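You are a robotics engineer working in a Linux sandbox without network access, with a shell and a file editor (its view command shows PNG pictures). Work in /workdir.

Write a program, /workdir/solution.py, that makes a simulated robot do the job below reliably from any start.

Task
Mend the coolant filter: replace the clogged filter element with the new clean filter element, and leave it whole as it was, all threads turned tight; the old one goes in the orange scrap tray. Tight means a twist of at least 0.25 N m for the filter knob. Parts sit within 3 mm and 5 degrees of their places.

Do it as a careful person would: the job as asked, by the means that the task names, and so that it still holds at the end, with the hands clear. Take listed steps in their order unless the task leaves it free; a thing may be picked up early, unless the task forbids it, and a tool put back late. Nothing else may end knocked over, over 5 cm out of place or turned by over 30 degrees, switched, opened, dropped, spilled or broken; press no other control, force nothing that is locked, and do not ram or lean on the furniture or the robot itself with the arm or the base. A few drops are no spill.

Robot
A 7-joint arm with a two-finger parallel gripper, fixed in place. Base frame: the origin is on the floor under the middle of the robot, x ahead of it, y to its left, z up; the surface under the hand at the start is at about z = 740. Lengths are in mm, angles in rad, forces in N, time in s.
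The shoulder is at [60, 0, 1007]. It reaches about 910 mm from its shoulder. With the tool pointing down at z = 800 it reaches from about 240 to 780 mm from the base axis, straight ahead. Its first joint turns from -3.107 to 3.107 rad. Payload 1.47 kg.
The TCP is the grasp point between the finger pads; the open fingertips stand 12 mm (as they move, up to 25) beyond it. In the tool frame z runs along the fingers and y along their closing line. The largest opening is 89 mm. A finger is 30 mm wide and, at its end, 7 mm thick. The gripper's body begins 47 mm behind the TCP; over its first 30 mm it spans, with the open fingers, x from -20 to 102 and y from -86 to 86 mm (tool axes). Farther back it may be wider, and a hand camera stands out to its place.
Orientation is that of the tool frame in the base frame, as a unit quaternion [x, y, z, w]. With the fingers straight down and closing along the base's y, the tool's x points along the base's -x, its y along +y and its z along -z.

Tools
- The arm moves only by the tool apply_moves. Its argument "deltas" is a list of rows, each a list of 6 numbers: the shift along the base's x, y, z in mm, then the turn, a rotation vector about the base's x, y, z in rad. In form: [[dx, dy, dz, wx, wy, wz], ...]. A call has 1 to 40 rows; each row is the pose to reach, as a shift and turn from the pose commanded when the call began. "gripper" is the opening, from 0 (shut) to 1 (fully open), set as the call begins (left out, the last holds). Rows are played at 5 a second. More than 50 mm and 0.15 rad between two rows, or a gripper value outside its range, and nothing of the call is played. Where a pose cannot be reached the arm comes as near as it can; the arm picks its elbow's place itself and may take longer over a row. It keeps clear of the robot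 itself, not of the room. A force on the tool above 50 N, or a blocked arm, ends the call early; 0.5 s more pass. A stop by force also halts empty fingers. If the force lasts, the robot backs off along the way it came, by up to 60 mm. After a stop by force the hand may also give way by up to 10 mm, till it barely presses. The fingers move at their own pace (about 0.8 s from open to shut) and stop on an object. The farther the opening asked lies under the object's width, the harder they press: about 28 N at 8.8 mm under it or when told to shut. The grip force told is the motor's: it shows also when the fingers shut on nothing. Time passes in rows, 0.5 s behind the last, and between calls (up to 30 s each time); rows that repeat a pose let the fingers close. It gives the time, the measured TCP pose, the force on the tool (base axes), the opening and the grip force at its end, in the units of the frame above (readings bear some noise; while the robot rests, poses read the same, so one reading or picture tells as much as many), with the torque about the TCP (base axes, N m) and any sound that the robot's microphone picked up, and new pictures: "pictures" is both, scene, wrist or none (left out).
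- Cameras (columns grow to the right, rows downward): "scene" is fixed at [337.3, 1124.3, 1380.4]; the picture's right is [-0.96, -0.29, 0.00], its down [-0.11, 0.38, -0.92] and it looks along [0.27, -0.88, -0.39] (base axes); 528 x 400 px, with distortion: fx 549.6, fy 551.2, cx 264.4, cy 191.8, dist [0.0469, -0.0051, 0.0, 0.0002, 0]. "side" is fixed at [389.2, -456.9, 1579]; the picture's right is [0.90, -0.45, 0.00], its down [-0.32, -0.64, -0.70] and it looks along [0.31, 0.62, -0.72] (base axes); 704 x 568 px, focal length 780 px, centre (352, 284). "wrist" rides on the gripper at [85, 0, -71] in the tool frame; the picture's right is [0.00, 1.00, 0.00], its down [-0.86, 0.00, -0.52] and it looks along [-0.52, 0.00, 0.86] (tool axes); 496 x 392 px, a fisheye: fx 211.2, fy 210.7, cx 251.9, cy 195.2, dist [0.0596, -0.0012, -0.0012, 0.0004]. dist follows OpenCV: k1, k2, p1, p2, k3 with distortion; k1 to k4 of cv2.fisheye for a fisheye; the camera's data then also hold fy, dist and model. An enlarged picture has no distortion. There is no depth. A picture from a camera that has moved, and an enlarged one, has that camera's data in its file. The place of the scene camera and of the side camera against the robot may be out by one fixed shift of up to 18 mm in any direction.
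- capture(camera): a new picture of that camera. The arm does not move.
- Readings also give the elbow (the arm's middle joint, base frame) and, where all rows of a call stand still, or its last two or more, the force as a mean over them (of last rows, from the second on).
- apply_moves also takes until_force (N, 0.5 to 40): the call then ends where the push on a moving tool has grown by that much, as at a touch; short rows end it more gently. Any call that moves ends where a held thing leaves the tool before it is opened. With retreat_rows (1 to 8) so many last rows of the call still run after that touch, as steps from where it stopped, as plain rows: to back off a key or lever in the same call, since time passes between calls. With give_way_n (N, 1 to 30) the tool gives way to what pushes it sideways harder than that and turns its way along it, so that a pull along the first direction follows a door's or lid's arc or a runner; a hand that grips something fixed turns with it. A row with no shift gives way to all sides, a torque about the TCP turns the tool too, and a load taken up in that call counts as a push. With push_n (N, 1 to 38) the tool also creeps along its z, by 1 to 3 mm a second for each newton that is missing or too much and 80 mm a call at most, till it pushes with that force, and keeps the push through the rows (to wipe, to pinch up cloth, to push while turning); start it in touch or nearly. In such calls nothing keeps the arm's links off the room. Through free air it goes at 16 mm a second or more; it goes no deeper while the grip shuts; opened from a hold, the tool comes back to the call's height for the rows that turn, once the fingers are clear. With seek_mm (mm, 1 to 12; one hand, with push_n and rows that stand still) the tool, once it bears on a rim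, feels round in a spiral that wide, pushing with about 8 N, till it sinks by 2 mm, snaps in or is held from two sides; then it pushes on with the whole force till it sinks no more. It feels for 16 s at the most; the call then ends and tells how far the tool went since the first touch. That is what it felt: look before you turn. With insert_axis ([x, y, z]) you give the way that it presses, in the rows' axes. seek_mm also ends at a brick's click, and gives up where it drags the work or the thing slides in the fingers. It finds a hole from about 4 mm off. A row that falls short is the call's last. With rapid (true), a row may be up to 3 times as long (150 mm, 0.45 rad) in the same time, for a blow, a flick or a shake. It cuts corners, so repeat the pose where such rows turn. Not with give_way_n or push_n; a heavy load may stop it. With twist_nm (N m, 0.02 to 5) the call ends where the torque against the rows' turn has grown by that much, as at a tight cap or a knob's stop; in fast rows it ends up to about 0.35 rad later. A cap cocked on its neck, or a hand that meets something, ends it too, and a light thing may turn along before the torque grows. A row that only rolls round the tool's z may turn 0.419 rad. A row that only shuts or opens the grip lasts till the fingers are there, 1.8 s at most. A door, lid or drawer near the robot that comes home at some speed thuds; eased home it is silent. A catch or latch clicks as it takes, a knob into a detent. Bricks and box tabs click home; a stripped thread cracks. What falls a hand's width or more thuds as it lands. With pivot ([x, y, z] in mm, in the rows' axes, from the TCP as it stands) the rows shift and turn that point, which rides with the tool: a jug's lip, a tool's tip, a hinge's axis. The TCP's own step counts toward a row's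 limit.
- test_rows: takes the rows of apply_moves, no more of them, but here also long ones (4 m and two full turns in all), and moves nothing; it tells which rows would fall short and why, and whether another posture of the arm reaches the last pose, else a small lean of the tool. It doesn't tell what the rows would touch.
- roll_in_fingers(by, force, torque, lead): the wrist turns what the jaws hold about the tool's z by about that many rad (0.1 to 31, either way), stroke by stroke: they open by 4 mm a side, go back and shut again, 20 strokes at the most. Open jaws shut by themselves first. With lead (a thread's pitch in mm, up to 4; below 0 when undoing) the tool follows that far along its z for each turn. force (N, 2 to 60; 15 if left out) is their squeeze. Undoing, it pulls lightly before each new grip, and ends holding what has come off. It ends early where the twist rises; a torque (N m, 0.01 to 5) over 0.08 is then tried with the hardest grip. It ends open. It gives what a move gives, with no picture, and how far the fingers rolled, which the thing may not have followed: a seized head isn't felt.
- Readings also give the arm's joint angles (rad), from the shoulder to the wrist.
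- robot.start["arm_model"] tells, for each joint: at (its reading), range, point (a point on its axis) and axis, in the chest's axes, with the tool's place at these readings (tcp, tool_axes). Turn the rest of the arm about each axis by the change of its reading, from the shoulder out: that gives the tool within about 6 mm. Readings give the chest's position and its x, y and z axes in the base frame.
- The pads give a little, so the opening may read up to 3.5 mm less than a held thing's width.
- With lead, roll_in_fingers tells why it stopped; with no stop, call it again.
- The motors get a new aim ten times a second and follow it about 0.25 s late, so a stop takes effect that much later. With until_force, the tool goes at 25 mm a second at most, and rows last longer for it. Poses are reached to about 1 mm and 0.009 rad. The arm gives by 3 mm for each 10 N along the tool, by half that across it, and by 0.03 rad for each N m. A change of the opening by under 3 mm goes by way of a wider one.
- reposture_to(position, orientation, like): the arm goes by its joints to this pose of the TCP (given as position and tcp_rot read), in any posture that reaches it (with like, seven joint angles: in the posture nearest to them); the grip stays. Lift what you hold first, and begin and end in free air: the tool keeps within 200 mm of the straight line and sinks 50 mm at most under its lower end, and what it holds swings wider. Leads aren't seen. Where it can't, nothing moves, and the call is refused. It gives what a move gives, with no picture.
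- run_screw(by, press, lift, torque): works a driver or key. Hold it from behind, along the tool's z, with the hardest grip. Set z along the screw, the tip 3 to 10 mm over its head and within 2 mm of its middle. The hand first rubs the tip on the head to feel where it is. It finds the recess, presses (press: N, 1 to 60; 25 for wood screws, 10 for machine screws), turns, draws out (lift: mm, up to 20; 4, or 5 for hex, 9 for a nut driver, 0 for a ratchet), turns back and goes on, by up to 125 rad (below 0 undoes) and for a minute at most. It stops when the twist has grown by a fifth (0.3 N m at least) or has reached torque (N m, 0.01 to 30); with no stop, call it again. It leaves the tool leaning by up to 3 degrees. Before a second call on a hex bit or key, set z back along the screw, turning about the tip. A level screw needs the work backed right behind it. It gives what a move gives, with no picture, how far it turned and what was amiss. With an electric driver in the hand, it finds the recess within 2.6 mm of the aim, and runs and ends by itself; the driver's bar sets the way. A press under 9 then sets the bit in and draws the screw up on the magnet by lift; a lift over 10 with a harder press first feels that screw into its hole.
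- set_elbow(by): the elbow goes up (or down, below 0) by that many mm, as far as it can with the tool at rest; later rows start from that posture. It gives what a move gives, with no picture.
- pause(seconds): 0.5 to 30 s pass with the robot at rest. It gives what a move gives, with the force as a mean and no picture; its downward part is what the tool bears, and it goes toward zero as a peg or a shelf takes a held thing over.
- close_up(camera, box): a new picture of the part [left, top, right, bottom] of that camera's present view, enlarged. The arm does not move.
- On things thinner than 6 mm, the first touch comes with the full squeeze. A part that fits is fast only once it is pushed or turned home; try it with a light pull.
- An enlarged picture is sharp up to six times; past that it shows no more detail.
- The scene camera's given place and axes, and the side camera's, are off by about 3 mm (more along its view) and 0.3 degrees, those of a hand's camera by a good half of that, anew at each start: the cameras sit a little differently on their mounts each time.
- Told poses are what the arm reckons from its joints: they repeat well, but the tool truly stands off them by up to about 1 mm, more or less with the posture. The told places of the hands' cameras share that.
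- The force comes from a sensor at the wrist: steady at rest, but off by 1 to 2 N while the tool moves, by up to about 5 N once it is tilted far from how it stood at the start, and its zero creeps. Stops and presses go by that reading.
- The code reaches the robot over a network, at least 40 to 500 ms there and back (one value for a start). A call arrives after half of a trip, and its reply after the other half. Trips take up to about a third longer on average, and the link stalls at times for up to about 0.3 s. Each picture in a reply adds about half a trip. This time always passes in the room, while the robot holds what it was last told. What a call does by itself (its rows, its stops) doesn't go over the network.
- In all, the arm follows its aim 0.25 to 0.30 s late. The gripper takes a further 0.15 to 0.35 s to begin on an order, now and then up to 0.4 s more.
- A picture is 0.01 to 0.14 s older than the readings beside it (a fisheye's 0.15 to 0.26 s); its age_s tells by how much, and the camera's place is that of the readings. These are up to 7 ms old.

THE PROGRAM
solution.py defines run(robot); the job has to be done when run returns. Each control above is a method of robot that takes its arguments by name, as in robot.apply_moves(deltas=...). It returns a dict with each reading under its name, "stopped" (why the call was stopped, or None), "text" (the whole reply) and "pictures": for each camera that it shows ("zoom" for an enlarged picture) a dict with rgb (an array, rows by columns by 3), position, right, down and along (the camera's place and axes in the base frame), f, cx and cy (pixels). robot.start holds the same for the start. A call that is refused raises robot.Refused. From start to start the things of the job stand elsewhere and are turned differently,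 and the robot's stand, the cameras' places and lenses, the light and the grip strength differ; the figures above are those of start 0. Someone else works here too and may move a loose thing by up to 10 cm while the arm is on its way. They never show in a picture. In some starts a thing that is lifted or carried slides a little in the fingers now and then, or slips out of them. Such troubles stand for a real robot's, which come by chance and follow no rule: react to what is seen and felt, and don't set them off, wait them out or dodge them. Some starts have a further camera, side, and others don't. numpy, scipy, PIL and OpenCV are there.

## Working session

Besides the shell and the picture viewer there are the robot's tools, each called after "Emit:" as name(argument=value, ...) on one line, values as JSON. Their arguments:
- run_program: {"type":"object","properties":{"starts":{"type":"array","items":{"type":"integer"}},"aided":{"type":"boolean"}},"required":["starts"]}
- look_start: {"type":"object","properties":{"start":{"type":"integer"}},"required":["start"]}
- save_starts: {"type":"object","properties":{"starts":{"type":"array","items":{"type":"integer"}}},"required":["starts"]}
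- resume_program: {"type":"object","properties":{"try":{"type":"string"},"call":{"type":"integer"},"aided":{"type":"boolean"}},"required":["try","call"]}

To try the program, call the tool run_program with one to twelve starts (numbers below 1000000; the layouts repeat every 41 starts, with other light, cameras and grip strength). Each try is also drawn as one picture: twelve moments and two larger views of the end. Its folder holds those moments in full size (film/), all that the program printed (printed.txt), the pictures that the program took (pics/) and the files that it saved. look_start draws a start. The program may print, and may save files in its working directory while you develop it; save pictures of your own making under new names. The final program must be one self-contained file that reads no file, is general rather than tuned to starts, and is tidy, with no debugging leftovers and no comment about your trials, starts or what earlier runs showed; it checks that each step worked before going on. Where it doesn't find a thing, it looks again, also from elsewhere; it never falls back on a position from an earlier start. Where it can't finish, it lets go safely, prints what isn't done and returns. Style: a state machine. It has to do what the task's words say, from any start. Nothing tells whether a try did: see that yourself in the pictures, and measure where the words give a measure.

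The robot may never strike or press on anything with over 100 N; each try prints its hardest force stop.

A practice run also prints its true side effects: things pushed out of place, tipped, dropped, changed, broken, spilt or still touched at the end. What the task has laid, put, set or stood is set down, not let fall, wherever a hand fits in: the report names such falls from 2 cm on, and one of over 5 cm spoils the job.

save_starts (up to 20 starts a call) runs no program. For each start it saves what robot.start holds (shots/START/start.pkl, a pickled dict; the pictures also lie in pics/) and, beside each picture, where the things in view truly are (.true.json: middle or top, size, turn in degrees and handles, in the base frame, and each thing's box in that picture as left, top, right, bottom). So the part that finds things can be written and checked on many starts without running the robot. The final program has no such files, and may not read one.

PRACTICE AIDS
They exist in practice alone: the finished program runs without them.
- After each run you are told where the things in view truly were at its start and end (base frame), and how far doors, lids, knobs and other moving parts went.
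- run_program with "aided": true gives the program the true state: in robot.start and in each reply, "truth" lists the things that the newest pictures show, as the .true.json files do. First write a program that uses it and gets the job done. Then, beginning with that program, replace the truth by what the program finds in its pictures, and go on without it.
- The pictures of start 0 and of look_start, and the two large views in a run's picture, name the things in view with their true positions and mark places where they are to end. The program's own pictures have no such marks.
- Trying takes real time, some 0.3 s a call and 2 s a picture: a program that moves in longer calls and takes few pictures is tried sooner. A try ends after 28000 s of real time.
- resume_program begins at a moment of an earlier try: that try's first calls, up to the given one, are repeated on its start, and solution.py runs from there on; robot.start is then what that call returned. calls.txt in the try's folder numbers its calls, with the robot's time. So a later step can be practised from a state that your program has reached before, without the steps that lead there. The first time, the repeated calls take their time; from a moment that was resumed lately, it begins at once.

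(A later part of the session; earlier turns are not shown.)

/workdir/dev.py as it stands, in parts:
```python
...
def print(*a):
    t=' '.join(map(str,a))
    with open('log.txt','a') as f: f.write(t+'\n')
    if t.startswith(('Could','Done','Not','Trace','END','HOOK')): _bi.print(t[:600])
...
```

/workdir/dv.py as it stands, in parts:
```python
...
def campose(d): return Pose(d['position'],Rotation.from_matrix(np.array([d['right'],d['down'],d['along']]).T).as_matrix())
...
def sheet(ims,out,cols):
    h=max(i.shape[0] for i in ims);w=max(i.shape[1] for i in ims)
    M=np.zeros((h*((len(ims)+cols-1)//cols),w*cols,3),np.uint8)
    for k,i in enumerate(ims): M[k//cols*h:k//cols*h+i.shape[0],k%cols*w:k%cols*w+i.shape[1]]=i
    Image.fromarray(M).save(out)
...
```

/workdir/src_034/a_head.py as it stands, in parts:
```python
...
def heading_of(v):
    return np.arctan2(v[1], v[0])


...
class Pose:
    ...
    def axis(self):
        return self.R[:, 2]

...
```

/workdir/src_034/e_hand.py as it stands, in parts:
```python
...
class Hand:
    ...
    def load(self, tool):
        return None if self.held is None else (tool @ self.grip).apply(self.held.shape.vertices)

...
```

Emit:
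run_program(starts=[20,21,22,23,24,25,26,27,28,29,30,31])

```text
start 20: the program ran to its end; ended at 656 s after 226 calls; force stops 0; side effects: none; picture: runs/034_start20/film.png
truly, at the start (base frame, mm): clean filter element middle [597.0, 90.0, 775.0], turned -32.0 degrees; filter bowl middle [730.0, 130.0, 817.0], turned -90.0 degrees; filter knob middle [729.0, 130.0, 873.0], turned -90.0 degrees; orange scrap tray top [572.0, 255.0, 744.0], turned -122.0 degrees; scrap tray middle [572.0, 255.0, 757.0], turned -122.0 degrees
truly, at the end (base frame, mm): clean filter element middle [731.0, 130.0, 811.0], turned -34.0 degrees; filter bowl middle [730.0, 130.0, 817.0], turned -104.0 degrees; filter knob middle [730.0, 129.0, 873.0], turned -21.0 degrees; clogged filter element middle [576.0, 256.0, 779.0], turned -71.0 degrees; orange scrap tray top [572.0, 255.0, 744.0], turned -122.0 degrees
Done: the element is changed, the old one is in the tray, the knob bears 0.54 N m.

start 21: the program ran to its end; ended at 707 s after 231 calls; force stops 0; side effects: none; picture: runs/034_start21/film.png
truly, at the start (base frame, mm): clean filter element middle [575.0, -141.0, 775.0], turned -180.0 degrees; filter bowl middle [730.0, -20.0, 817.0], turned -90.0 degrees; filter knob middle [729.0, -20.0, 873.0], turned -90.0 degrees; orange scrap tray top [608.0, 81.0, 744.0], turned -98.0 degrees; scrap tray middle [608.0, 81.0, 757.0], turned -98.0 degrees
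truly, at the end (base frame, mm): clean filter element middle [731.0, -21.0, 811.0], turned -169.0 degrees; filter bowl middle [731.0, -20.0, 817.0], turned -92.0 degrees; filter knob middle [729.0, -21.0, 873.0], turned -36.0 degrees; clogged filter element middle [608.0, 80.0, 779.0], turned -78.0 degrees; orange scrap tray top [608.0, 81.0, 744.0], turned -98.0 degrees; scrap tray middle [608.0, 81.0, 757.0], turned -98.0 degrees
Done: the element is changed, the old one is in the tray, the knob bears 0.42 N m.

start 22: the program ran to its end; ended at 775 s after 236 calls; force stops 0; side effects: none; picture: runs/034_start22/film.png
truly, at the start (base frame, mm): clean filter element middle [656.0, -23.0, 775.0], turned 150.0 degrees; filter bowl middle [630.0, 130.0, 817.0], turned -90.0 degrees; filter knob middle [629.0, 130.0, 873.0], turned -90.0 degrees; orange scrap tray top [498.0, 310.0, 744.0], turned -60.0 degrees
truly, at the end (base frame, mm): clean filter element middle [630.0, 131.0, 811.0], turned 159.0 degrees; filter bowl middle [630.0, 131.0, 817.0], turned -74.0 degrees; filter knob middle [630.0, 129.0, 873.0], turned 20.0 degrees; clogged filter element middle [496.0, 309.0, 779.0], turned -73.0 degrees; orange scrap tray top [498.0, 310.0, 744.0], turned -60.0 degrees
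Done: the element is changed, the old one is in the tray, the knob bears 0.46 N m.

start 23: the program ran to its end; ended at 747 s after 237 calls; force stops 0; side effects: none; picture: runs/034_start23/film.png
truly, at the start (base frame, mm): clean filter element middle [639.0, -224.0, 775.0], turned -79.0 degrees; filter bowl middle [680.0, 30.0, 817.0], turned -90.0 degrees; filter knob middle [679.0, 30.0, 873.0], turned -90.0 degrees; orange scrap tray top [705.0, 234.0, 744.0], turned -68.0 degrees; scrap tray middle [705.0, 234.0, 757.0], turned -68.0 degrees
truly, at the end (base frame, mm): clean filter element middle [680.0, 30.0, 811.0], turned -52.0 degrees; filter bowl middle [680.0, 30.0, 817.0], turned -90.0 degrees; filter knob middle [680.0, 29.0, 873.0], turned 5.0 degrees; clogged filter element middle [709.0, 236.0, 779.0], turned -23.0 degrees; orange scrap tray top [705.0, 234.0, 744.0], turned -68.0 degrees
Could not put the clogged element in the scrap tray: no way to set the clogged element down
Could not put the clogged element in the scrap tray: no way to set the clogged element down
Done: the element is changed, the old one is in the tray, the knob bears 0.52 N m.

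start 24: the program ran to its end; ended at 698 s after 235 calls; force stops 0; side effects: none; picture: runs/034_start24/film.png
truly, at the start (base frame, mm): clean filter element middle [517.0, -154.0, 775.0], turned 166.0 degrees; filter bowl middle [680.0, 30.0, 817.0], turned -90.0 degrees; filter knob middle [679.0, 30.0, 873.0], turned -90.0 degrees; orange scrap tray top [615.0, 264.0, 744.0], turned -99.0 degrees
truly, at the end (base frame, mm): clean filter element middle [680.0, 30.0, 811.0], turned -170.0 degrees; filter bowl middle [680.0, 30.0, 817.0], turned -89.0 degrees; filter knob middle [680.0, 29.0, 873.0], turned 5.0 degrees; clogged filter element middle [616.0, 264.0, 779.0], turned -63.0 degrees; orange scrap tray top [615.0, 264.0, 744.0], turned -99.0 degrees
Done: the element is changed, the old one is in the tray, the knob bears 0.58 N m.

start 25: the program ran to its end; ended at 741 s after 235 calls; force stops 0; side effects: none; picture: runs/034_start25/film.png
truly, at the start (base frame, mm): clean filter element middle [429.0, 133.0, 775.0], turned 14.0 degrees; filter bowl middle [630.0, 130.0, 817.0], turned -90.0 degrees; filter knob middle [629.0, 130.0, 873.0], turned -90.0 degrees; orange scrap tray top [574.0, 360.0, 744.0], turned -119.0 degrees
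truly, at the end (base frame, mm): clean filter element middle [631.0, 130.0, 811.0], turned 10.0 degrees; filter bowl middle [630.0, 130.0, 817.0], turned -93.0 degrees; filter knob middle [630.0, 129.0, 873.0], turned 20.0 degrees; clogged filter element middle [576.0, 356.0, 779.0], turned -73.0 degrees; orange scrap tray top [574.0, 360.0, 744.0], turned -119.0 degrees
Done: the element is changed, the old one is in the tray, the knob bears 0.43 N m.

start 26: the program ran to its end; ended at 758 s after 230 calls; force stops 0; side effects: none; picture: runs/034_start26/film.png
truly, at the start (base frame, mm): clean filter element middle [609.0, -263.0, 775.0], turned -144.0 degrees; filter bowl middle [630.0, 30.0, 817.0], turned -90.0 degrees; filter knob middle [629.0, 30.0, 873.0], turned -90.0 degrees; orange scrap tray top [509.0, 170.0, 744.0], turned -68.0 degrees
truly, at the end (base frame, mm): clean filter element middle [631.0, 31.0, 811.0], turned -126.0 degrees; filter bowl middle [631.0, 30.0, 817.0], turned -93.0 degrees; filter knob middle [629.0, 29.0, 873.0], turned -25.0 degrees; clogged filter element middle [513.0, 173.0, 779.0], turned -63.0 degrees; orange scrap tray top [509.0, 170.0, 744.0], turned -68.0 degrees; scrap tray middle [509.0, 170.0, 757.0], turned -68.0 degrees
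Done: the element is changed, the old one is in the tray, the knob bears 0.46 N m.

start 27: the program ran to its end; ended at 671 s after 225 calls; force stops 0; side effects: none; picture: runs/034_start27/film.png
truly, at the start (base frame, mm): clean filter element middle [743.0, -119.0, 775.0], turned -170.0 degrees; filter bowl middle [730.0, 30.0, 817.0], turned -90.0 degrees; filter knob middle [729.0, 30.0, 873.0], turned -90.0 degrees; orange scrap tray top [672.0, 304.0, 744.0], turned -55.0 degrees
truly, at the end (base frame, mm): clean filter element middle [730.0, 30.0, 811.0], turned -152.0 degrees; filter bowl middle [730.0, 31.0, 817.0], turned -104.0 degrees; filter knob middle [729.0, 29.0, 873.0], turned -29.0 degrees; clogged filter element middle [668.0, 301.0, 779.0], turned -62.0 degrees; orange scrap tray top [672.0, 304.0, 744.0], turned -55.0 degrees
Done: the element is changed, the old one is in the tray, the knob bears 0.51 N m.

start 28: the program ran to its end; ended at 1082 s after 420 calls; force stops 0; side effects: none; picture: runs/034_start28/film.png
truly, at the start (base frame, mm): clean filter element middle [673.0, -111.0, 775.0], turned 107.0 degrees; filter bowl middle [630.0, 80.0, 817.0], turned -90.0 degrees; filter knob middle [629.0, 80.0, 873.0], turned -90.0 degrees; orange scrap tray top [561.0, 241.0, 744.0], turned -69.0 degrees
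truly, at the end (base frame, mm): clean filter element middle [631.0, 81.0, 811.0], turned 118.0 degrees; filter bowl middle [630.0, 81.0, 817.0], turned 85.0 degrees; filter knob middle [630.0, 79.0, 873.0], turned -20.0 degrees; clogged filter element middle [560.0, 241.0, 779.0], turned -68.0 degrees; orange scrap tray top [561.0, 241.0, 744.0], turned -69.0 degrees
Could not fit the clean element: a move was stopped: stopped in row 7: the held thing left the tool; the commanded pose is now the measured one
Could not put the bowl back: a move was stopped: stopped in row 8: the held thing left the tool; the commanded pose is now the measured one
Could not put the bowl back: the bowl slipped out of the fingers
Could not put the bowl back: a move was stopped: stopped in row 9: the held thing left the tool; the commanded pose is now the measured one
Could not put the bowl back: the bowl slipped out of the fingers
Could not put the bowl back: a move was stopped: stopped in row 9: the held thing left the tool; the commanded pose is now the measured one
Could not put the bowl back: a move was stopped: stopped in row 9: the held thing left the tool; the commanded pose is now the measured one
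Done: the element is changed, the old one is in the tray, the knob bears 0.45 N m.

start 29: the program ran to its end; ended at 319 s after 153 calls; force stops 0; side effects: none; picture: runs/034_start29/film.png
truly, at the start (base frame, mm): clean filter element middle [-13.0, -604.0, 775.0], turned -127.0 degrees; filter bowl middle [180.0, -580.0, 817.0], turned -180.0 degrees; filter knob middle [180.0, -579.0, 873.0], turned -180.0 degrees; orange scrap tray top [413.0, -578.0, 744.0], turned -174.0 degrees
truly, at the end (base frame, mm): clean filter element middle [-13.0, -604.0, 775.0], turned -127.0 degrees; filter bowl middle [180.0, -580.0, 817.0], turned -180.0 degrees; filter knob middle [180.0, -579.0, 873.0], turned -180.0 degrees; orange scrap tray top [413.0, -578.0, 744.0], turned -174.0 degrees
Could not find the filter, the clean element and the tray: the filter is nowhere to be seen
Could not find the filter, the clean element and the tray: the filter is nowhere to be seen
Could not find the filter, the clean element and the tray: the filter is nowhere to be seen
Not done: find the filter, the clean element and the tray; measure where the stud is; unscrew the knob and set it aside; lift off the bowl; put the clogged element in the scrap tray; fit the clean element; put the bowl back; start the knob on its thread; screw the knob down; make sure that the knob is tight; look the work over

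start 30: the program ran to its end; ended at 697 s after 233 calls; force stops 0; side effects: none; picture: runs/034_start30/film.png
truly, at the start (base frame, mm): clean filter element middle [593.0, -66.0, 775.0], turned -85.0 degrees; filter bowl middle [730.0, -20.0, 817.0], turned -90.0 degrees; filter knob middle [729.0, -20.0, 873.0], turned -90.0 degrees; orange scrap tray top [677.0, 236.0, 744.0], turned -110.0 degrees
truly, at the end (base frame, mm): clean filter element middle [731.0, -20.0, 811.0], turned -80.0 degrees; filter bowl middle [731.0, -20.0, 817.0], turned -97.0 degrees; filter knob middle [729.0, -21.0, 873.0], turned -37.0 degrees; clogged filter element middle [676.0, 237.0, 779.0], turned -58.0 degrees; orange scrap tray top [677.0, 236.0, 744.0], turned -110.0 degrees
Done: the element is changed, the old one is in the tray, the knob bears 0.42 N m.

start 31: the program ran to its end; ended at 703 s after 243 calls; force stops 0; side effects: none; picture: runs/034_start31/film.png
truly, at the start (base frame, mm): clean filter element middle [685.0, -186.0, 775.0], turned 118.0 degrees; filter bowl middle [680.0, 130.0, 817.0], turned -90.0 degrees; filter knob middle [679.0, 130.0, 873.0], turned -90.0 degrees; orange scrap tray top [614.0, 388.0, 744.0], turned -116.0 degrees; scrap tray middle [614.0, 388.0, 757.0], turned -116.0 degrees
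truly, at the end (base frame, mm): clean filter element middle [681.0, 130.0, 811.0], turned 146.0 degrees; filter bowl middle [680.0, 131.0, 817.0], turned -77.0 degrees; filter knob middle [680.0, 129.0, 873.0], turned -23.0 degrees; clogged filter element middle [612.0, 385.0, 779.0], turned -73.0 degrees; orange scrap tray top [614.0, 388.0, 744.0], turned -116.0 degrees
Done: the element is changed, the old one is in the tray, the knob bears 0.42 N m.
```

View /workdir/runs/034_start29/film.png

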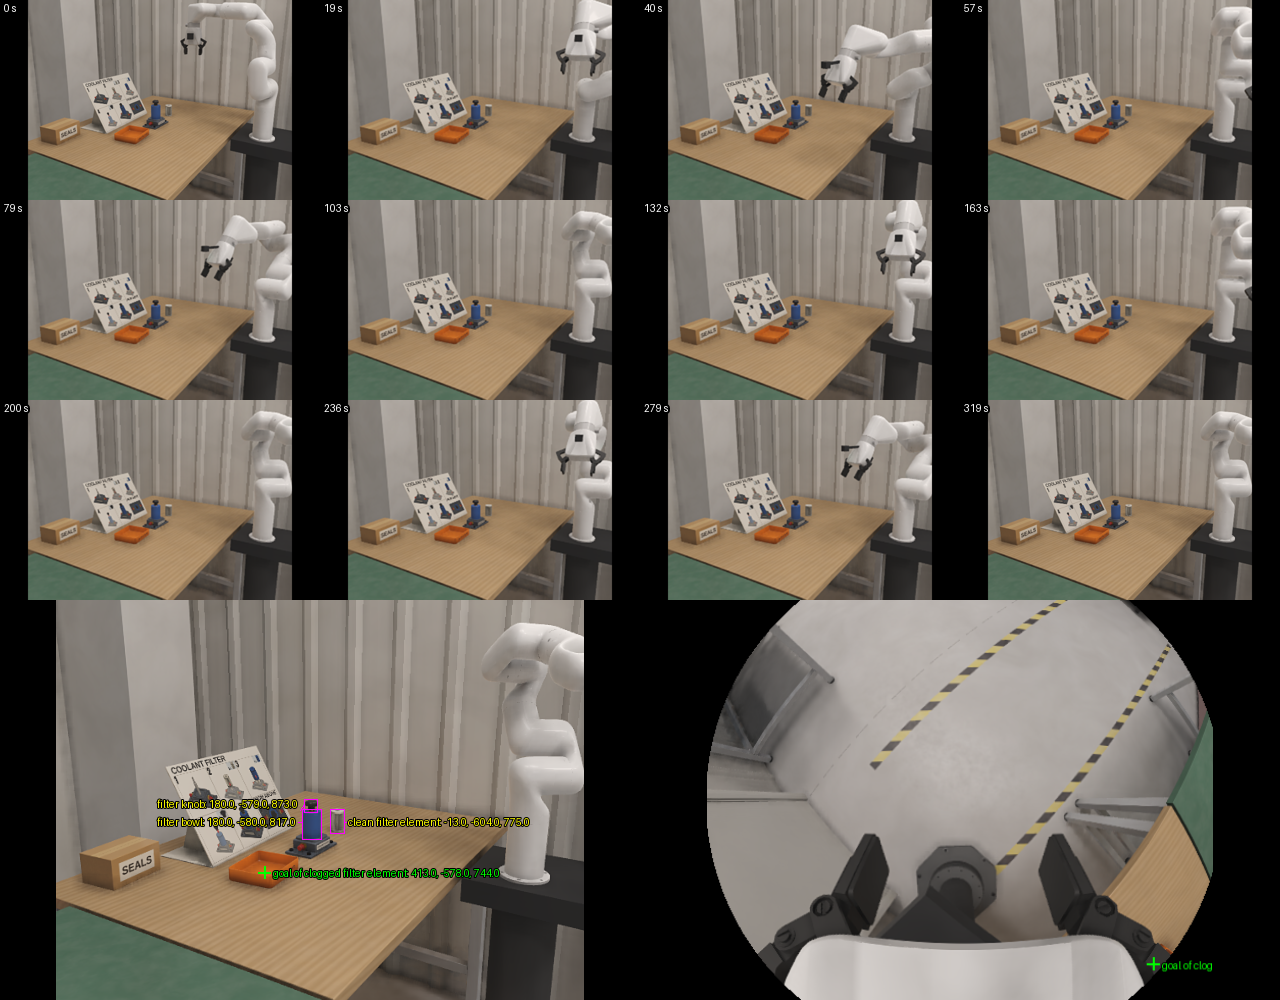

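Emit:
save_starts(starts=[20,21,22,23,24,25,26,27,28,29,30,31,70])

```text
shots/20: start.pkl, pics/000_scene.true.json, pics/000_wrist.true.json, pics/000_side.true.json
shots/21: start.pkl, pics/000_scene.true.json, pics/000_wrist.true.json, pics/000_side.true.json
shots/22: start.pkl, pics/000_scene.true.json, pics/000_wrist.true.json, pics/000_side.true.json
shots/23: start.pkl, pics/000_scene.true.json, pics/000_wrist.true.json, pics/000_side.true.json
shots/24: start.pkl, pics/000_scene.true.json, pics/000_wrist.true.json, pics/000_side.true.json
shots/25: start.pkl, pics/000_scene.true.json, pics/000_wrist.true.json, pics/000_side.true.json
shots/26: start.pkl, pics/000_scene.true.json, pics/000_wrist.true.json, pics/000_side.true.json
shots/27: start.pkl, pics/000_scene.true.json, pics/000_wrist.true.json, pics/000_side.true.json
shots/28: start.pkl, pics/000_scene.true.json, pics/000_wrist.true.json, pics/000_side.true.json
shots/29: start.pkl, pics/000_scene.true.json, pics/000_wrist.true.json, pics/000_side.true.json
shots/30: start.pkl, pics/000_scene.true.json, pics/000_wrist.true.json, pics/000_side.true.json
shots/31: start.pkl, pics/000_scene.true.json, pics/000_wrist.true.json, pics/000_side.true.json
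shots/70: start.pkl, pics/000_scene.true.json, pics/000_wrist.true.json, pics/000_side.true.json
```

```bash
cd /workdir && python3 - <<'E'
import pickle,glob,os
for s in sorted(int(d) for d in os.listdir('shots')):
    d=pickle.load(open(f'shots/{s}/start.pkl','rb'))
    print(s,d['position'],d['tcp_rot'],d['joint angles'][0],d['joint angles'][6],d['chest position'],d['chest axes'][0],[round(x) for x in d['pictures']['scene']['position']],list(d['pictures'])[2:])
print(d.keys()); print(d['text']); print(d['arm_model'])
E
```

```text
0 [394.5, -242.1, 1087.4] [0.0, 1.0, 0.001, 0.001] -0.7 2.501 [-0.1, 0.0, 1007.1] [1.0, 0.0, 0.0] [337, 1124, 1380] ['side']
1 [447.6, -115.0, 1087.5] [0.001, 1.0, 0.0, 0.0] -0.749 2.761 [-0.1, 0.0, 1006.9] [1.0, 0.0, 0.0] [121, 875, 1086] ['side']
2 [413.0, 292.2, 1078.4] [0.0, 1.0, 0.0, 0.0] 0.686 -2.45 [-0.1, 0.1, 1006.8] [1.0, 0.0, 0.0] [338, 903, 1102] ['side']
3 [428.5, -18.1, 1103.6] [0.0, 1.0, 0.0, 0.0] -1.511 2.456 [0.2, 0.0, 1007.2] [1.0, 0.0, 0.0] [22, 743, 1188] ['side']
4 [391.8, 9.4, 1083.6] [0.0, 1.0, 0.0, 0.0] 1.438 -2.391 [0.2, 0.2, 1007.1] [1.0, 0.0, 0.0] [271, 773, 1168] ['side']
5 [385.1, 370.1, 1090.6] [0.0, 1.0, 0.0, 0.0] 0.85 -2.292 [-0.1, -0.2, 1007.0] [1.0, 0.0, 0.0] [333, 949, 1260] ['side']
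6 [341.5, 312.6, 1130.0] [0.0, 1.0, 0.001, 0.0] 0.833 -2.306 [0.1, -0.0, 1006.9] [1.0, 0.0, 0.0] [84, 841, 1135] ['side']
7 [475.6, 242.9, 1147.4] [0.0, 1.0, 0.0, 0.0] 0.353 -2.606 [-0.0, -0.1, 1007.0] [1.0, 0.0, 0.0] [-196, 654, 1169] ['side']
8 [456.4, -202.8, 1098.2] [0.0, 1.0, 0.0, 0.0] -0.572 2.66 [-0.1, -0.1, 1007.1] [1.0, 0.0, 0.0] [213, 1090, 1235] ['side']
9 [349.1, 303.6, 1165.1] [0.001, 1.0, 0.0, 0.0] 0.791 -2.334 [0.1, -0.0, 1007.0] [1.0, 0.0, 0.0] [-67, 985, 1363] ['side']
10 [386.4, 67.8, 1161.5] [0.0, 1.0, 0.0, 0.0] 1.45 -2.405 [-0.1, -0.0, 1007.0] [1.0, 0.0, 0.0] [391, 949, 1116] ['side']
11 [325.3, 413.9, 1131.5] [0.0, 1.0, 0.0, 0.0] 0.998 -2.142 [0.1, -0.2, 1007.0] [1.0, 0.0, 0.0] [57, 783, 1208] ['side']
12 [382.0, 86.1, 1117.1] [0.0, 1.0, 0.0, 0.0] 1.403 -2.372 [0.1, 0.0, 1007.1] [1.0, 0.0, 0.0] [-161, 901, 1183] ['side']
13 [428.0, -176.0, 1082.7] [0.0, 1.0, -0.001, 0.0] -0.77 2.634 [-0.0, 0.2, 1007.0] [1.0, 0.0, 0.0] [-670, 1010, 1527] ['side']
14 [426.0, -252.2, 1079.4] [0.0, 1.0, 0.0, 0.0] -0.639 2.536 [-0.0, -0.1, 1007.1] [1.0, 0.0, 0.0] [-13, 667, 1192] ['side']
15 [277.8, 422.5, 1129.8] [0.0, 1.0, 0.0, 0.0] 1.077 -2.047 [-0.1, 0.0, 1007.0] [1.0, 0.0, 0.0] [511, 919, 1294] ['side']
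16 [365.2, 39.7, 1124.1] [-0.001, 1.0, 0.002, 0.0] 1.323 -2.417 [0.1, -0.0, 1007.1] [1.0, 0.0, 0.0] [128, 708, 1252] ['side']
17 [372.6, -53.3, 1094.0] [-0.001, 1.0, -0.001, 0.001] -1.854 2.016 [-0.1, -0.0, 1007.1] [1.0, 0.0, 0.0] [179, 856, 1089] ['side']
18 [422.3, -9.6, 1101.8] [0.0, 1.0, 0.0, 0.0] -1.459 2.478 [0.2, 0.1, 1007.1] [1.0, 0.0, 0.0] [-84, 632, 1124] ['side']
19 [367.6, 247.8, 1084.3] [0.0, 1.0, 0.0, 0.0] 0.789 -2.44 [0.1, -0.0, 1007.0] [1.0, 0.0, 0.0] [517, 840, 1211] ['side']
20 [374.7, 114.5, 1106.1] [0.0, 1.0, 0.0, 0.0] 1.203 -2.445 [-0.3, 0.0, 1006.9] [1.0, 0.0, 0.0] [-273, 849, 1326] ['side']
21 [409.0, -20.9, 1097.8] [-0.001, 1.0, -0.002, 0.0] -1.518 2.384 [0.1, 0.0, 1006.9] [1.0, 0.0, 0.0] [145, 609, 1144] ['side']
22 [359.2, -28.0, 1108.3] [0.0, 1.0, -0.001, 0.0] 1.262 -2.496 [-0.1, -0.1, 1007.0] [1.0, 0.0, 0.0] [24, 819, 1127] ['side']
23 [471.8, 250.1, 1080.2] [0.0, 1.0, 0.0, 0.0] 0.48 -2.595 [0.0, 0.0, 1006.9] [1.0, 0.0, 0.0] [63, 606, 1193] ['side']
24 [430.8, -161.5, 1166.6] [0.0, 1.0, 0.0, 0.0] -0.803 2.669 [0.0, 0.1, 1007.1] [1.0, 0.0, 0.0] [137, 744, 1197] ['side']
25 [452.5, -17.6, 1104.9] [0.0, 1.0, 0.0, -0.001] -1.532 2.524 [0.0, -0.1, 1007.1] [1.0, 0.0, 0.0] [-1, 826, 1278] ['side']
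26 [389.5, 39.6, 1164.8] [0.001, 1.0, 0.0, 0.0] 1.567 -2.356 [0.1, -0.1, 1006.9] [1.0, 0.0, 0.0] [3, 965, 1275] ['side']
27 [339.7, 142.5, 1068.9] [0.0, 1.0, -0.001, -0.001] 1.091 -2.391 [-0.1, 0.1, 1006.9] [1.0, 0.0, 0.0] [372, 853, 1219] ['side']
28 [408.6, -217.4, 1110.9] [0.0, 1.0, 0.0, 0.0] -0.761 2.548 [0.1, -0.0, 1007.2] [1.0, 0.0, 0.0] [176, 788, 1133] ['side']
29 [-79.9, -472.2, 1149.8] [0.0, 1.0, 0.001, 0.0] -1.785 1.278 [0.1, -0.1, 1007.1] [1.0, 0.0, 0.0] [1497, 265, 1311] ['side']
30 [438.5, 15.7, 1157.8] [-0.001, 1.0, -0.001, 0.0] -1.513 2.578 [0.0, -0.0, 1007.0] [1.0, 0.0, 0.0] [108, 676, 1252] ['side']
31 [448.8, 218.5, 1101.4] [0.0, 1.0, 0.0, 0.0] 0.529 -2.627 [-0.1, 0.0, 1007.2] [1.0, 0.0, 0.0] [-262, 966, 1255] ['side']
70 [331.2, -243.6, 1164.6] [0.001, 1.0, 0.0, 0.0] -0.539 2.459 [0.0, 0.0, 1007.1] [1.0, -0.0002, 0.0] [828, -11, 1211] ['side']
dict_keys(['stopped', 'text', 'time', 'position', 'tcp_rot', 'force', 'moment', 'width', 'grasp_force', 'joint angles', 'elbow', 'chest position', 'chest axes', 'pictures', 'arm_model'])
time: 0.0
position: [331.2, -243.6, 1164.6]
tcp_rot: [0.001, 1.0, 0.0, 0.0]
force: [0.0, 0.0, 0.0]
moment: [0.0, 0.0, 0.0]
width: 88.8
grasp_force: 0.0
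joint angles: [-0.539, -0.333, -0.148, 1.803, -0.047, 1.669, 2.459]
elbow: [16.1, 16.8, 1301.0]
chest position: [0.0, 0.0, 1007.1]
chest axes: [[1.0, -0.0002, 0.0], [0.0002, 1.0, 0.0], [0.0, 0.0, 1.0]]
{'at': [-0.53896, -0.33336, -0.14748, 1.80258, -0.04747, 1.66888, 2.46004], 'range': [[-3.05433, 3.05433], [-2.02458, 2.05949], [-3.05433, 3.05433], [-0.05236, 3.15905], [-3.05433, 3.05433], [-1.65806, 3.10669], [-3.05433, 3.05433]], 'point': [[60.0, 0.0, 0.0], [60.0, 0.0, 0.0], [-22.3, 49.2, 276.9], [15.9, 17.4, 293.9], [272.0, -195.9, 404.4], [272.0, -195.9, 404.4], [331.0, -243.8, 307.4]], 'axis': [[0.0, 0.0, 1.0], [0.5133, 0.8582, 0.0], [-0.2808, 0.1679, 0.945], [0.6269, 0.7776, 0.0481], [0.7718, -0.6283, 0.0979], [0.6313, 0.7756, 0.001], [0.0005, 0.0008, -1.0]], 'slides': [False, False, False, False, False, False, False], 'tcp': [331.1, -243.7, 157.6], 'tool_axes': [[-1.0, 0.0016, -0.0005], [0.0016, 1.0, 0.0008], [0.0005, 0.0008, -1.0]]}
```

Emit:
save_starts(starts=[111,152,193,234,275,316,357,398,439,480,1029,100029])

```text
shots/111: start.pkl, pics/000_scene.true.json, pics/000_wrist.true.json, pics/000_side.true.json
shots/152: start.pkl, pics/000_scene.true.json, pics/000_wrist.true.json, pics/000_side.true.json
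shots/193: start.pkl, pics/000_scene.true.json, pics/000_wrist.true.json, pics/000_side.true.json
shots/234: start.pkl, pics/000_scene.true.json, pics/000_wrist.true.json, pics/000_side.true.json
shots/275: start.pkl, pics/000_scene.true.json, pics/000_wrist.true.json, pics/000_side.true.json
shots/316: start.pkl, pics/000_scene.true.json, pics/000_wrist.true.json, pics/000_side.true.json
shots/357: start.pkl, pics/000_scene.true.json, pics/000_wrist.true.json, pics/000_side.true.json
shots/398: start.pkl, pics/000_scene.true.json, pics/000_wrist.true.json, pics/000_side.true.json
shots/439: start.pkl, pics/000_scene.true.json, pics/000_wrist.true.json, pics/000_side.true.json
shots/480: start.pkl, pics/000_scene.true.json, pics/000_wrist.true.json, pics/000_side.true.json
shots/1029: start.pkl, pics/000_scene.true.json, pics/000_wrist.true.json, pics/000_side.true.json
shots/100029: start.pkl, pics/000_scene.true.json, pics/000_wrist.true.json, pics/000_side.true.json
```

```bash
cd /workdir && python3 - <<'E'
from dv import *
import pickle,glob,os
for s in sorted(int(d) for d in os.listdir('shots')):
    d=pickle.load(open(f'shots/{s}/start.pkl','rb'))
    T={}
    for f in glob.glob(f'shots/{s}/pics/*.true.json'):
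        t=json.load(open(f)); t=t if isinstance(t,list) else t.get('things',t)
        for x in t: T.setdefault(x['name'],[np.array(x.get('centre') or x.get('top')),[]])[1].append(f.split('_')[-1][:2])
    b=T['filter bowl'][0]; o=[]
    for c in('scene','side'):
        P=campose(d['pictures'][c]); o.append((P.p+P.axis*(780-P.p[2])/P.axis[2]-b)[:2].round())
    print(s,'bowl',b[:2],sorted(T['filter bowl'][1]),'az',round(np.degrees(heading_of(b))),'hand',d['position'][:2],round(np.degrees(heading_of(d['position']))),'aim',*o,'leaf',T.get('filter leaflet',[b])[0][:2]-b[:2],'carton',T.get('seal carton',[b])[0][:2]-b[:2])
ims=[]
for s in (29,70,111,152):
    d=pickle.load(open(f'shots/{s}/start.pkl','rb'))
    ims+=[cv2.resize(np.uint8(d['pictures'][c]['rgb']),(500,390)) for c in d['pictures']]
sheet(ims,'v/o.png',3)
E
```

```text
0 bowl [730.  30.] ['sc', 'si', 'wr'] az 2 hand [394.5, -242.1] -32 aim [  17. -253.] [  4. 205.] leaf [0. 0.] carton [0. 0.]
1 bowl [730. 130.] ['sc', 'si', 'wr'] az 10 hand [447.6, -115.0] -14 aim [ 284. -579.] [-70. -93.] leaf [0. 0.] carton [0. 0.]
2 bowl [680. -20.] ['sc', 'si', 'wr'] az -2 hand [413.0, 292.2] 35 aim [  22. -660.] [ -92. -187.] leaf [0. 0.] carton [0. 0.]
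3 bowl [630.  30.] ['sc', 'si', 'wr'] az 3 hand [428.5, -18.1] -2 aim [ 195. -258.] [ 68. 194.] leaf [0. 0.] carton [0. 0.]
4 bowl [730.  30.] ['sc', 'si', 'wr'] az 2 hand [391.8, 9.4] 1 aim [ 113. -263.] [   7. -104.] leaf [0. 0.] carton [0. 0.]
5 bowl [630.  80.] ['sc', 'si', 'wr'] az 7 hand [385.1, 370.1] 44 aim [ -13. -266.] [ 11. 139.] leaf [0. 0.] carton [0. 0.]
6 bowl [630. 130.] ['sc', 'si', 'wr'] az 12 hand [341.5, 312.6] 42 aim [ 310. -379.] [ 110. -124.] leaf [0. 0.] carton [0. 0.]
7 bowl [630. 130.] ['sc', 'si', 'wr'] az 12 hand [475.6, 242.9] 27 aim [ 425. -373.] [-19. 156.] leaf [0. 0.] carton [0. 0.]
8 bowl [730. -20.] ['sc', 'si', 'wr'] az -2 hand [456.4, -202.8] -24 aim [ 148. -372.] [-43. -29.] leaf [0. 0.] carton [0. 0.]
9 bowl [680. 130.] ['sc', 'si', 'wr'] az 11 hand [349.1, 303.6] 41 aim [ 139. -225.] [ 20. -51.] leaf [0. 0.] carton [0. 0.]
10 bowl [630. 130.] ['sc', 'si', 'wr'] az 12 hand [386.4, 67.8] 10 aim [  59. -651.] [-54. -80.] leaf [0. 0.] carton [0. 0.]
11 bowl [630. 130.] ['sc', 'si', 'wr'] az 12 hand [325.3, 413.9] 52 aim [  68. -176.] [  9. 234.] leaf [0. 0.] carton [0. 0.]
12 bowl [730.  30.] ['sc', 'si', 'wr'] az 2 hand [382.0, 86.1] 13 aim [ 388. -549.] [ 78. 100.] leaf [0. 0.] carton [0. 0.]
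13 bowl [630.  80.] ['sc', 'si', 'wr'] az 7 hand [428.0, -176.0] -22 aim [ 244. -225.] [ -17. -231.] leaf [0. 0.] carton [0. 0.]
14 bowl [680.  80.] ['sc', 'si', 'wr'] az 7 hand [426.0, -252.2] -31 aim [ 228. -295.] [-47. -93.] leaf [0. 0.] carton [0. 0.]
15 bowl [630. 130.] ['sc', 'si', 'wr'] az 12 hand [277.8, 422.5] 57 aim [-145. -292.] [85. 95.] leaf [0. 0.] carton [0. 0.]
16 bowl [680. -20.] ['sc', 'si', 'wr'] az -2 hand [365.2, 39.7] 6 aim [ 154. -195.] [ 11. 276.] leaf [0. 0.] carton [0. 0.]
17 bowl [680.  80.] ['sc', 'si', 'wr'] az 7 hand [372.6, -53.3] -8 aim [ 323. -731.] [ -9. 243.] leaf [0. 0.] carton [0. 0.]
18 bowl [630. -20.] ['sc', 'si', 'wr'] az -2 hand [422.3, -9.6] -1 aim [ 337. -330.] [-124.  -29.] leaf [0. 0.] carton [0. 0.]
19 bowl [730.  80.] ['sc', 'si', 'wr'] az 6 hand [367.6, 247.8] 34 aim [ -62. -291.] [-39. 173.] leaf [0. 0.] carton [0. 0.]
20 bowl [730. 130.] ['sc', 'si', 'wr'] az 10 hand [374.7, 114.5] 17 aim [ 267. -242.] [-23. 242.] leaf [0. 0.] carton [0. 0.]
21 bowl [730. -20.] ['sc', 'si', 'wr'] az -2 hand [409.0, -20.9] -3 aim [ 164. -577.] [ -69. -226.] leaf [0. 0.] carton [0. 0.]
22 bowl [630. 130.] ['sc', 'si', 'wr'] az 12 hand [359.2, -28.0] -4 aim [ 257. -443.] [  5. -78.] leaf [0. 0.] carton [0. 0.]
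23 bowl [680.  30.] ['sc', 'si', 'wr'] az 3 hand [471.8, 250.1] 28 aim [ 173. -258.] [-132.   -1.] leaf [0. 0.] carton [0. 0.]
24 bowl [680.  30.] ['sc', 'si', 'wr'] az 3 hand [430.8, -161.5] -21 aim [  65. -363.] [-32. 117.] leaf [0. 0.] carton [0. 0.]
25 bowl [630. 130.] ['sc', 'si', 'wr'] az 12 hand [452.5, -17.6] -2 aim [  85. -270.] [-116.  -71.] leaf [0. 0.] carton [0. 0.]
26 bowl [630.  30.] ['sc', 'si', 'wr'] az 3 hand [389.5, 39.6] 6 aim [ 103. -430.] [ -77. -133.] leaf [0. 0.] carton [0. 0.]
27 bowl [730.  30.] ['sc', 'si', 'wr'] az 2 hand [339.7, 142.5] 23 aim [ 127. -201.] [18. -3.] leaf [0. 0.] carton [0. 0.]
28 bowl [630.  80.] ['sc', 'si', 'wr'] az 7 hand [408.6, -217.4] -28 aim [ 307. -450.] [  92. -163.] leaf [0. 0.] carton [0. 0.]
29 bowl [ 180. -580.] ['sc', 'si', 'wr'] az -73 hand [-79.9, -472.2] -100 aim [-509. -289.] [-104.  -35.] leaf [0. 0.] carton [0. 0.]
30 bowl [730. -20.] ['sc', 'si', 'wr'] az -2 hand [438.5, 15.7] 2 aim [ 128. -268.] [ -5. 102.] leaf [0. 0.] carton [0. 0.]
31 bowl [680. 130.] ['sc', 'si', 'wr'] az 11 hand [448.8, 218.5] 26 aim [ 296. -344.] [-31. -77.] leaf [0. 0.] carton [0. 0.]
70 bowl [ 180. -580.] ['sc', 'si', 'wr'] az -73 hand [331.2, -243.6] -36 aim [-302. -246.] [154.  62.] leaf [0. 0.] carton [0. 0.]
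111 bowl [ 180. -580.] ['sc', 'si', 'wr'] az -73 hand [2.1, -486.0] -90 aim [-633. -490.] [-164.  -90.] leaf [0. 0.] carton [0. 0.]
152 bowl [ 180. -580.] ['sc', 'si', 'wr'] az -73 hand [293.1, -436.1] -56 aim [-395. -262.] [114.  21.] leaf [0. 0.] carton [0. 0.]
193 bowl [ 180. -580.] ['sc', 'si', 'wr'] az -73 hand [-117.2, -373.9] -107 aim [-474. -279.] [-120.  -11.] leaf [0. 0.] carton [0. 0.]
234 bowl [ 180. -580.] ['sc', 'si', 'wr'] az -73 hand [353.1, -298.8] -40 aim [-307. -300.] [165.  25.] leaf [0. 0.] carton [0. 0.]
275 bowl [ 180. -580.] ['sc', 'si', 'wr'] az -73 hand [418.0, -256.4] -32 aim [-229. -133.] [222. -19.] leaf [0. 0.] carton [0. 0.]
316 bowl [ 180. -580.] ['sc', 'si', 'wr'] az -73 hand [-37.5, -401.0] -95 aim [-297. -265.] [-154.  -41.] leaf [0. 0.] carton [0. 0.]
357 bowl [ 180. -580.] ['sc', 'si', 'wr'] az -73 hand [335.9, -318.8] -44 aim [-304. -235.] [147.  13.] leaf [0. 0.] carton [0. 0.]
398 bowl [ 180. -580.] ['sc', 'si', 'wr'] az -73 hand [121.6, -377.2] -72 aim [-427. -281.] [-67. -22.] leaf [0. 0.] carton [0. 0.]
439 bowl [ 180. -580.] ['sc', 'si', 'wr'] az -73 hand [159.3, -374.9] -67 aim [-535. -155.] [-168. -106.] leaf [0. 0.] carton [0. 0.]
480 bowl [ 180. -580.] ['sc', 'si', 'wr'] az -73 hand [411.0, -340.8] -40 aim [-369.  -97.] [-194.  -80.] leaf [0. 0.] carton [0. 0.]
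1029 bowl [730.  30.] ['sc', 'si', 'wr'] az 2 hand [470.2, 253.2] 28 aim [ 123. -327.] [-19. 180.] leaf [0. 0.] carton [0. 0.]
100029 bowl [730. -20.] ['sc', 'si', 'wr'] az -2 hand [378.8, 63.3] 9 aim [ 289. -297.] [ 21. -94.] leaf [0. 0.] carton [0. 0.]
```

View /workdir/v/o.png

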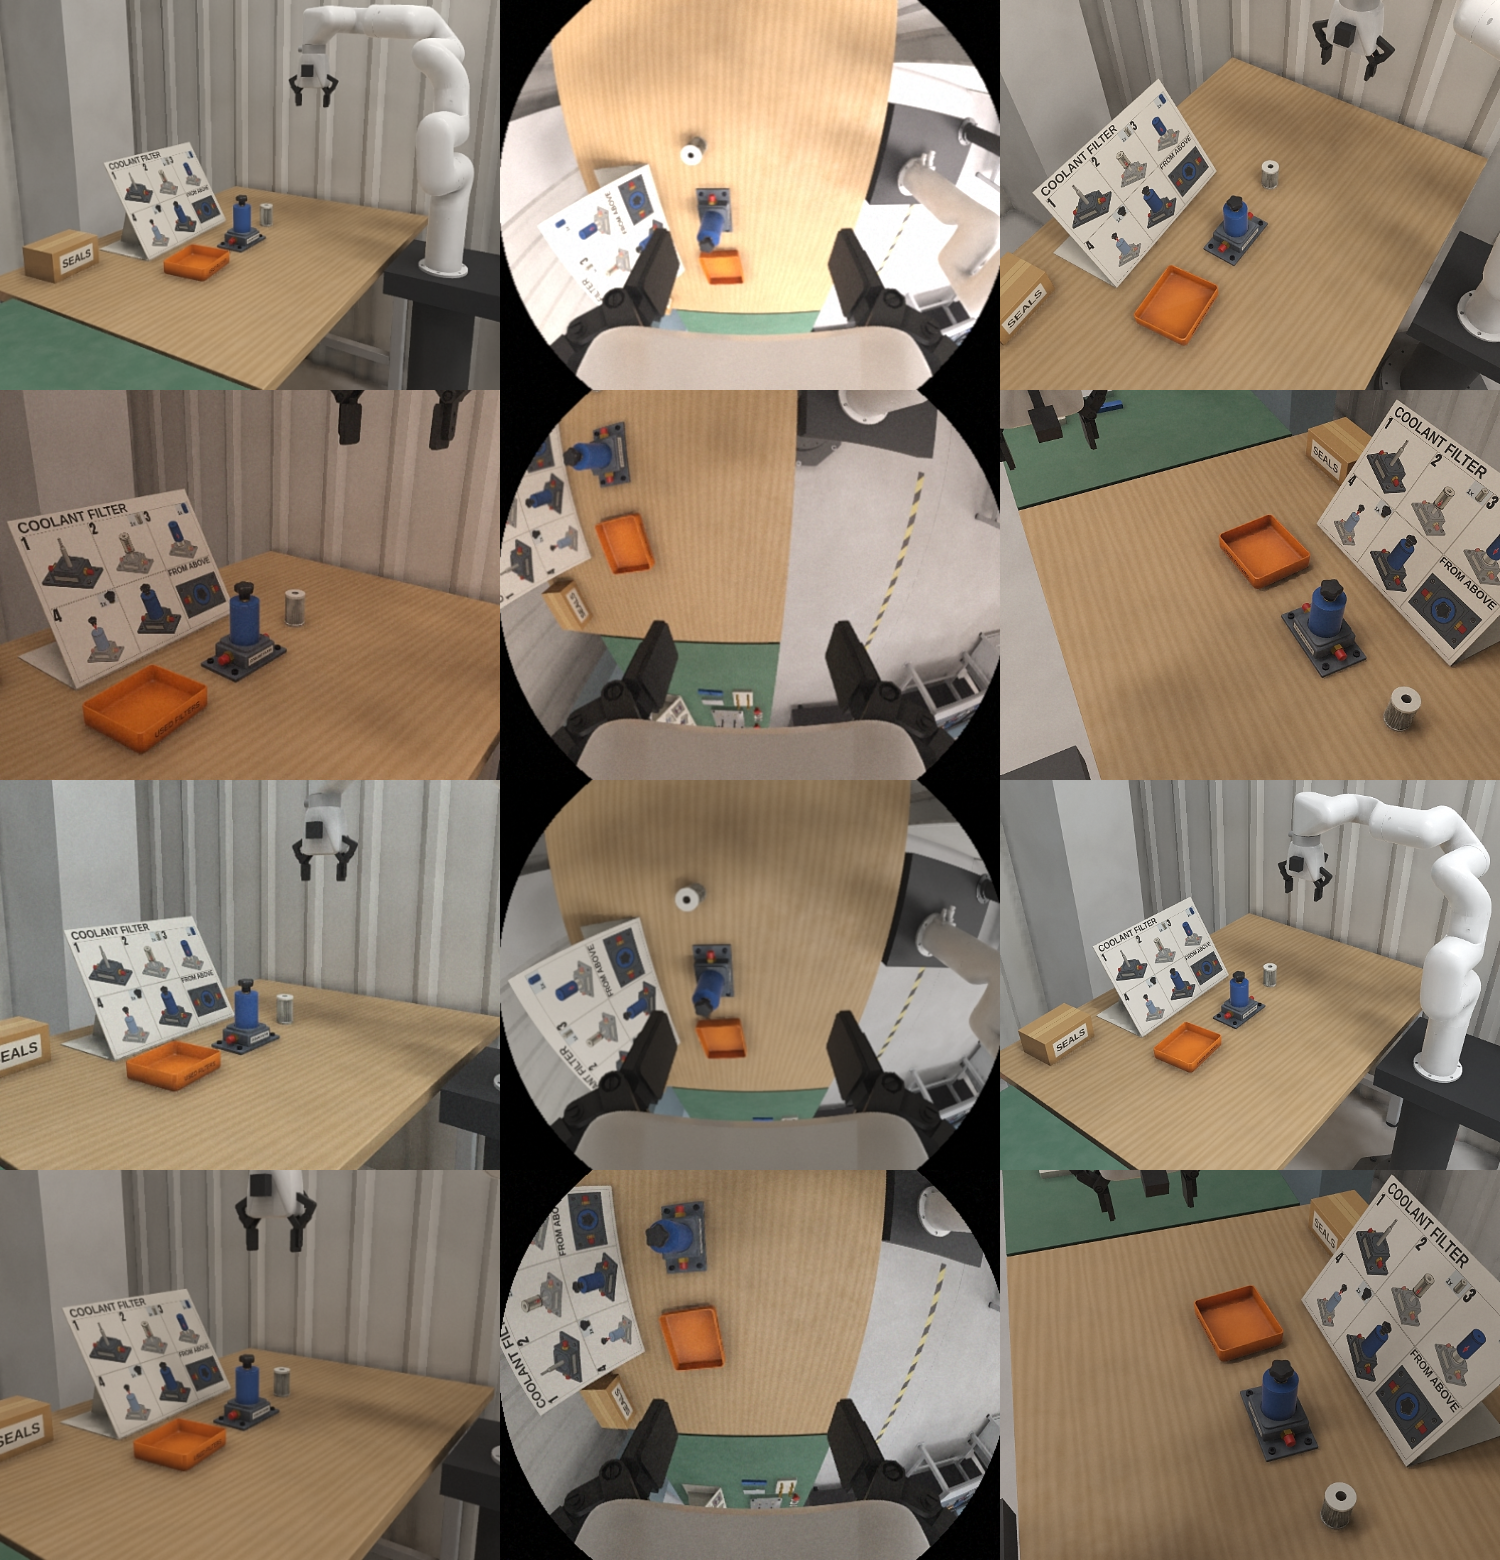

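```bash
cd /workdir && cat t27.py pics.py; ls runs/034_start23/pics | head -80 | tr '\n' ' '; sed -n 78,112p runs/034_start23/calls.txt | cut -c1-150
```

```text
import glob,pickle,numpy as np
exec(''.join(open(f).read() for f in sorted(glob.glob('/workdir/src/*.py'))))
np.set_printoptions(precision=2,suppress=True)
import dv
class Rb: start=pickle.load(open(sorted(glob.glob('shots/*/start.pkl'))[0],'rb'))
def job(run,head):
    j=Job(Rb); r=dv.Run(run); j.bench.outline(r.view(0)); j.bench.head=Pose(head,turn(Z*np.pi/2)); return j
def show(j,p):
    R=j.hand.plan_grasp(p)
    if R is None: print('  none; stroke',j.hand.plan_stroke(p)); return
    g=j.hand.grasp(p,R); print('  grasp',g.p,g.axis,g.R[:,1],round(j.hand.grasp_cost(p,p.pose,R),2))
j=job('027_start217',[730,30,740]); j.bowl.pose=j.bowl.resting(j.bench.head.p,776); j.clogged.pose=j.clogged.resting(j.bench.head.p,776)
for p,ax in (([731,10.3,875],[.85,-.5,.12]),([732,12,875],[.85,-.5,0]),([712,30,874],[0,1,0]),([712,30,874],[1,0,.3]),([710,30,874],[-1,0,.3]),([748,30,873],[0,0.01,1]),([708,30,873],[0,0.01,-1])):
    j.knob.pose=Pose(p,turn(swing(Z,unit(np.array(ax,float))))); print(p,ax); show(j,j.knob)
j=job('027_start224',[730,80,740]); j.clean.pose=j.clean.resting(j.bench.head.p,776)
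for h in range(0,360,45):
    ax=turn(np.radians(h)*Z)@np.array([np.sin(.45),0,np.cos(.45)])
    j.bowl.pose=Pose(np.array([730,80,831])+41*ax,turn(swing(Z,ax))); print(h); show(j,j.bowl)
import sys,glob,cv2,numpy as np
from PIL import Image
from dv import sheet
d='runs/'+sys.argv[1]; calls=[int(l.split()[0]) for l in open(d+'/calls.txt') if l.split()[-1] in('capture','close_up')]
fs=sorted(f for f in glob.glob(d+'/pics/*.png') if '/000_' not in f); print(len(calls),len(fs))
ims=[]
for c in map(int,sys.argv[3:]):
    k=int(np.argmin([abs(c-x) for x in calls])); im=np.array(Image.open(fs[k]).convert('RGB')); s=400/im.shape[1]
    im=cv2.resize(im,None,fx=s,fy=s,interpolation=cv2.INTER_AREA); cv2.putText(im,str(calls[k]),(4,16),0,0.6,(255,255,0),2); ims.append(im)
sheet(ims,sys.argv[2],min(4,len(ims)))
000_scene.json 000_scene.png 000_side.json 000_side.png 000_wrist.json 000_wrist.png 005_wrist.json 005_wrist.png 008_wrist.json 008_wrist.png 009_zoom.json 009_zoom.png 011_wrist.json 011_wrist.png 012_zoom.json 012_zoom.png 017_zoom.json 017_zoom.png 021_zoom.json 021_zoom.png 025_zoom.json 025_zoom.png 029_zoom.json 029_zoom.png 033_zoom.json 033_zoom.png 035_zoom.json 035_zoom.png 045_zoom.json 045_zoom.png 058_zoom.json 058_zoom.png 065_zoom.json 065_zoom.png 068_wrist.json 068_wrist.png 070_zoom.json 070_zoom.png 077_zoom.json 077_zoom.png 082_zoom.json 082_zoom.png 085_zoom.json 085_zoom.png 089_zoom.json 089_zoom.png 092_wrist.json 092_wrist.png 094_zoom.json 094_zoom.png 101_zoom.json 101_zoom.png 105_zoom.json 105_zoom.png 108_zoom.json 108_zoom.png 112_zoom.json 112_zoom.png 115_zoom.json 115_zoom.png 118_zoom.json 118_zoom.png 122_wrist.json 122_wrist.png 123_zoom.json 123_zoom.png 126_wrist.json 126_wrist.png 128_zoom.json 128_zoom.png 135_zoom.json 135_zoom.png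 139_zoom.json 139_zoom.png 142_zoom.json 142_zoom.png 147_zoom.json 147_zoom.png 150_zoom.json 150_zoom.png 78 326.7 s apply_moves
79 328.4 s apply_moves
80 330.1 s apply_moves
81 332.5 s apply_moves
82 332.9 s close_up
83 335.5 s apply_moves
84 338.0 s apply_moves
85 339.3 s apply_moves
86 339.8 s close_up
87 341.8 s apply_moves
88 345.3 s apply_moves
89 345.6 s close_up
90 348.4 s apply_moves
91 354.2 s apply_moves
92 354.6 s close_up
93 356.7 s apply_moves
94 358.0 s apply_moves
95 358.4 s close_up
96 360.4 s apply_moves
97 361.7 s apply_moves
98 362.2 s close_up
99 366.5 s apply_moves
100 367.8 s apply_moves
101 368.3 s capture
102 369.0 s close_up
103 371.9 s apply_moves
104 374.4 s apply_moves
105 374.9 s capture
106 377.0 s apply_moves
107 377.6 s close_up
108 381.2 s apply_moves
109 383.6 s apply_moves
110 385.3 s apply_moves
111 387.0 s apply_moves
112 389.3 s apply_moves
```

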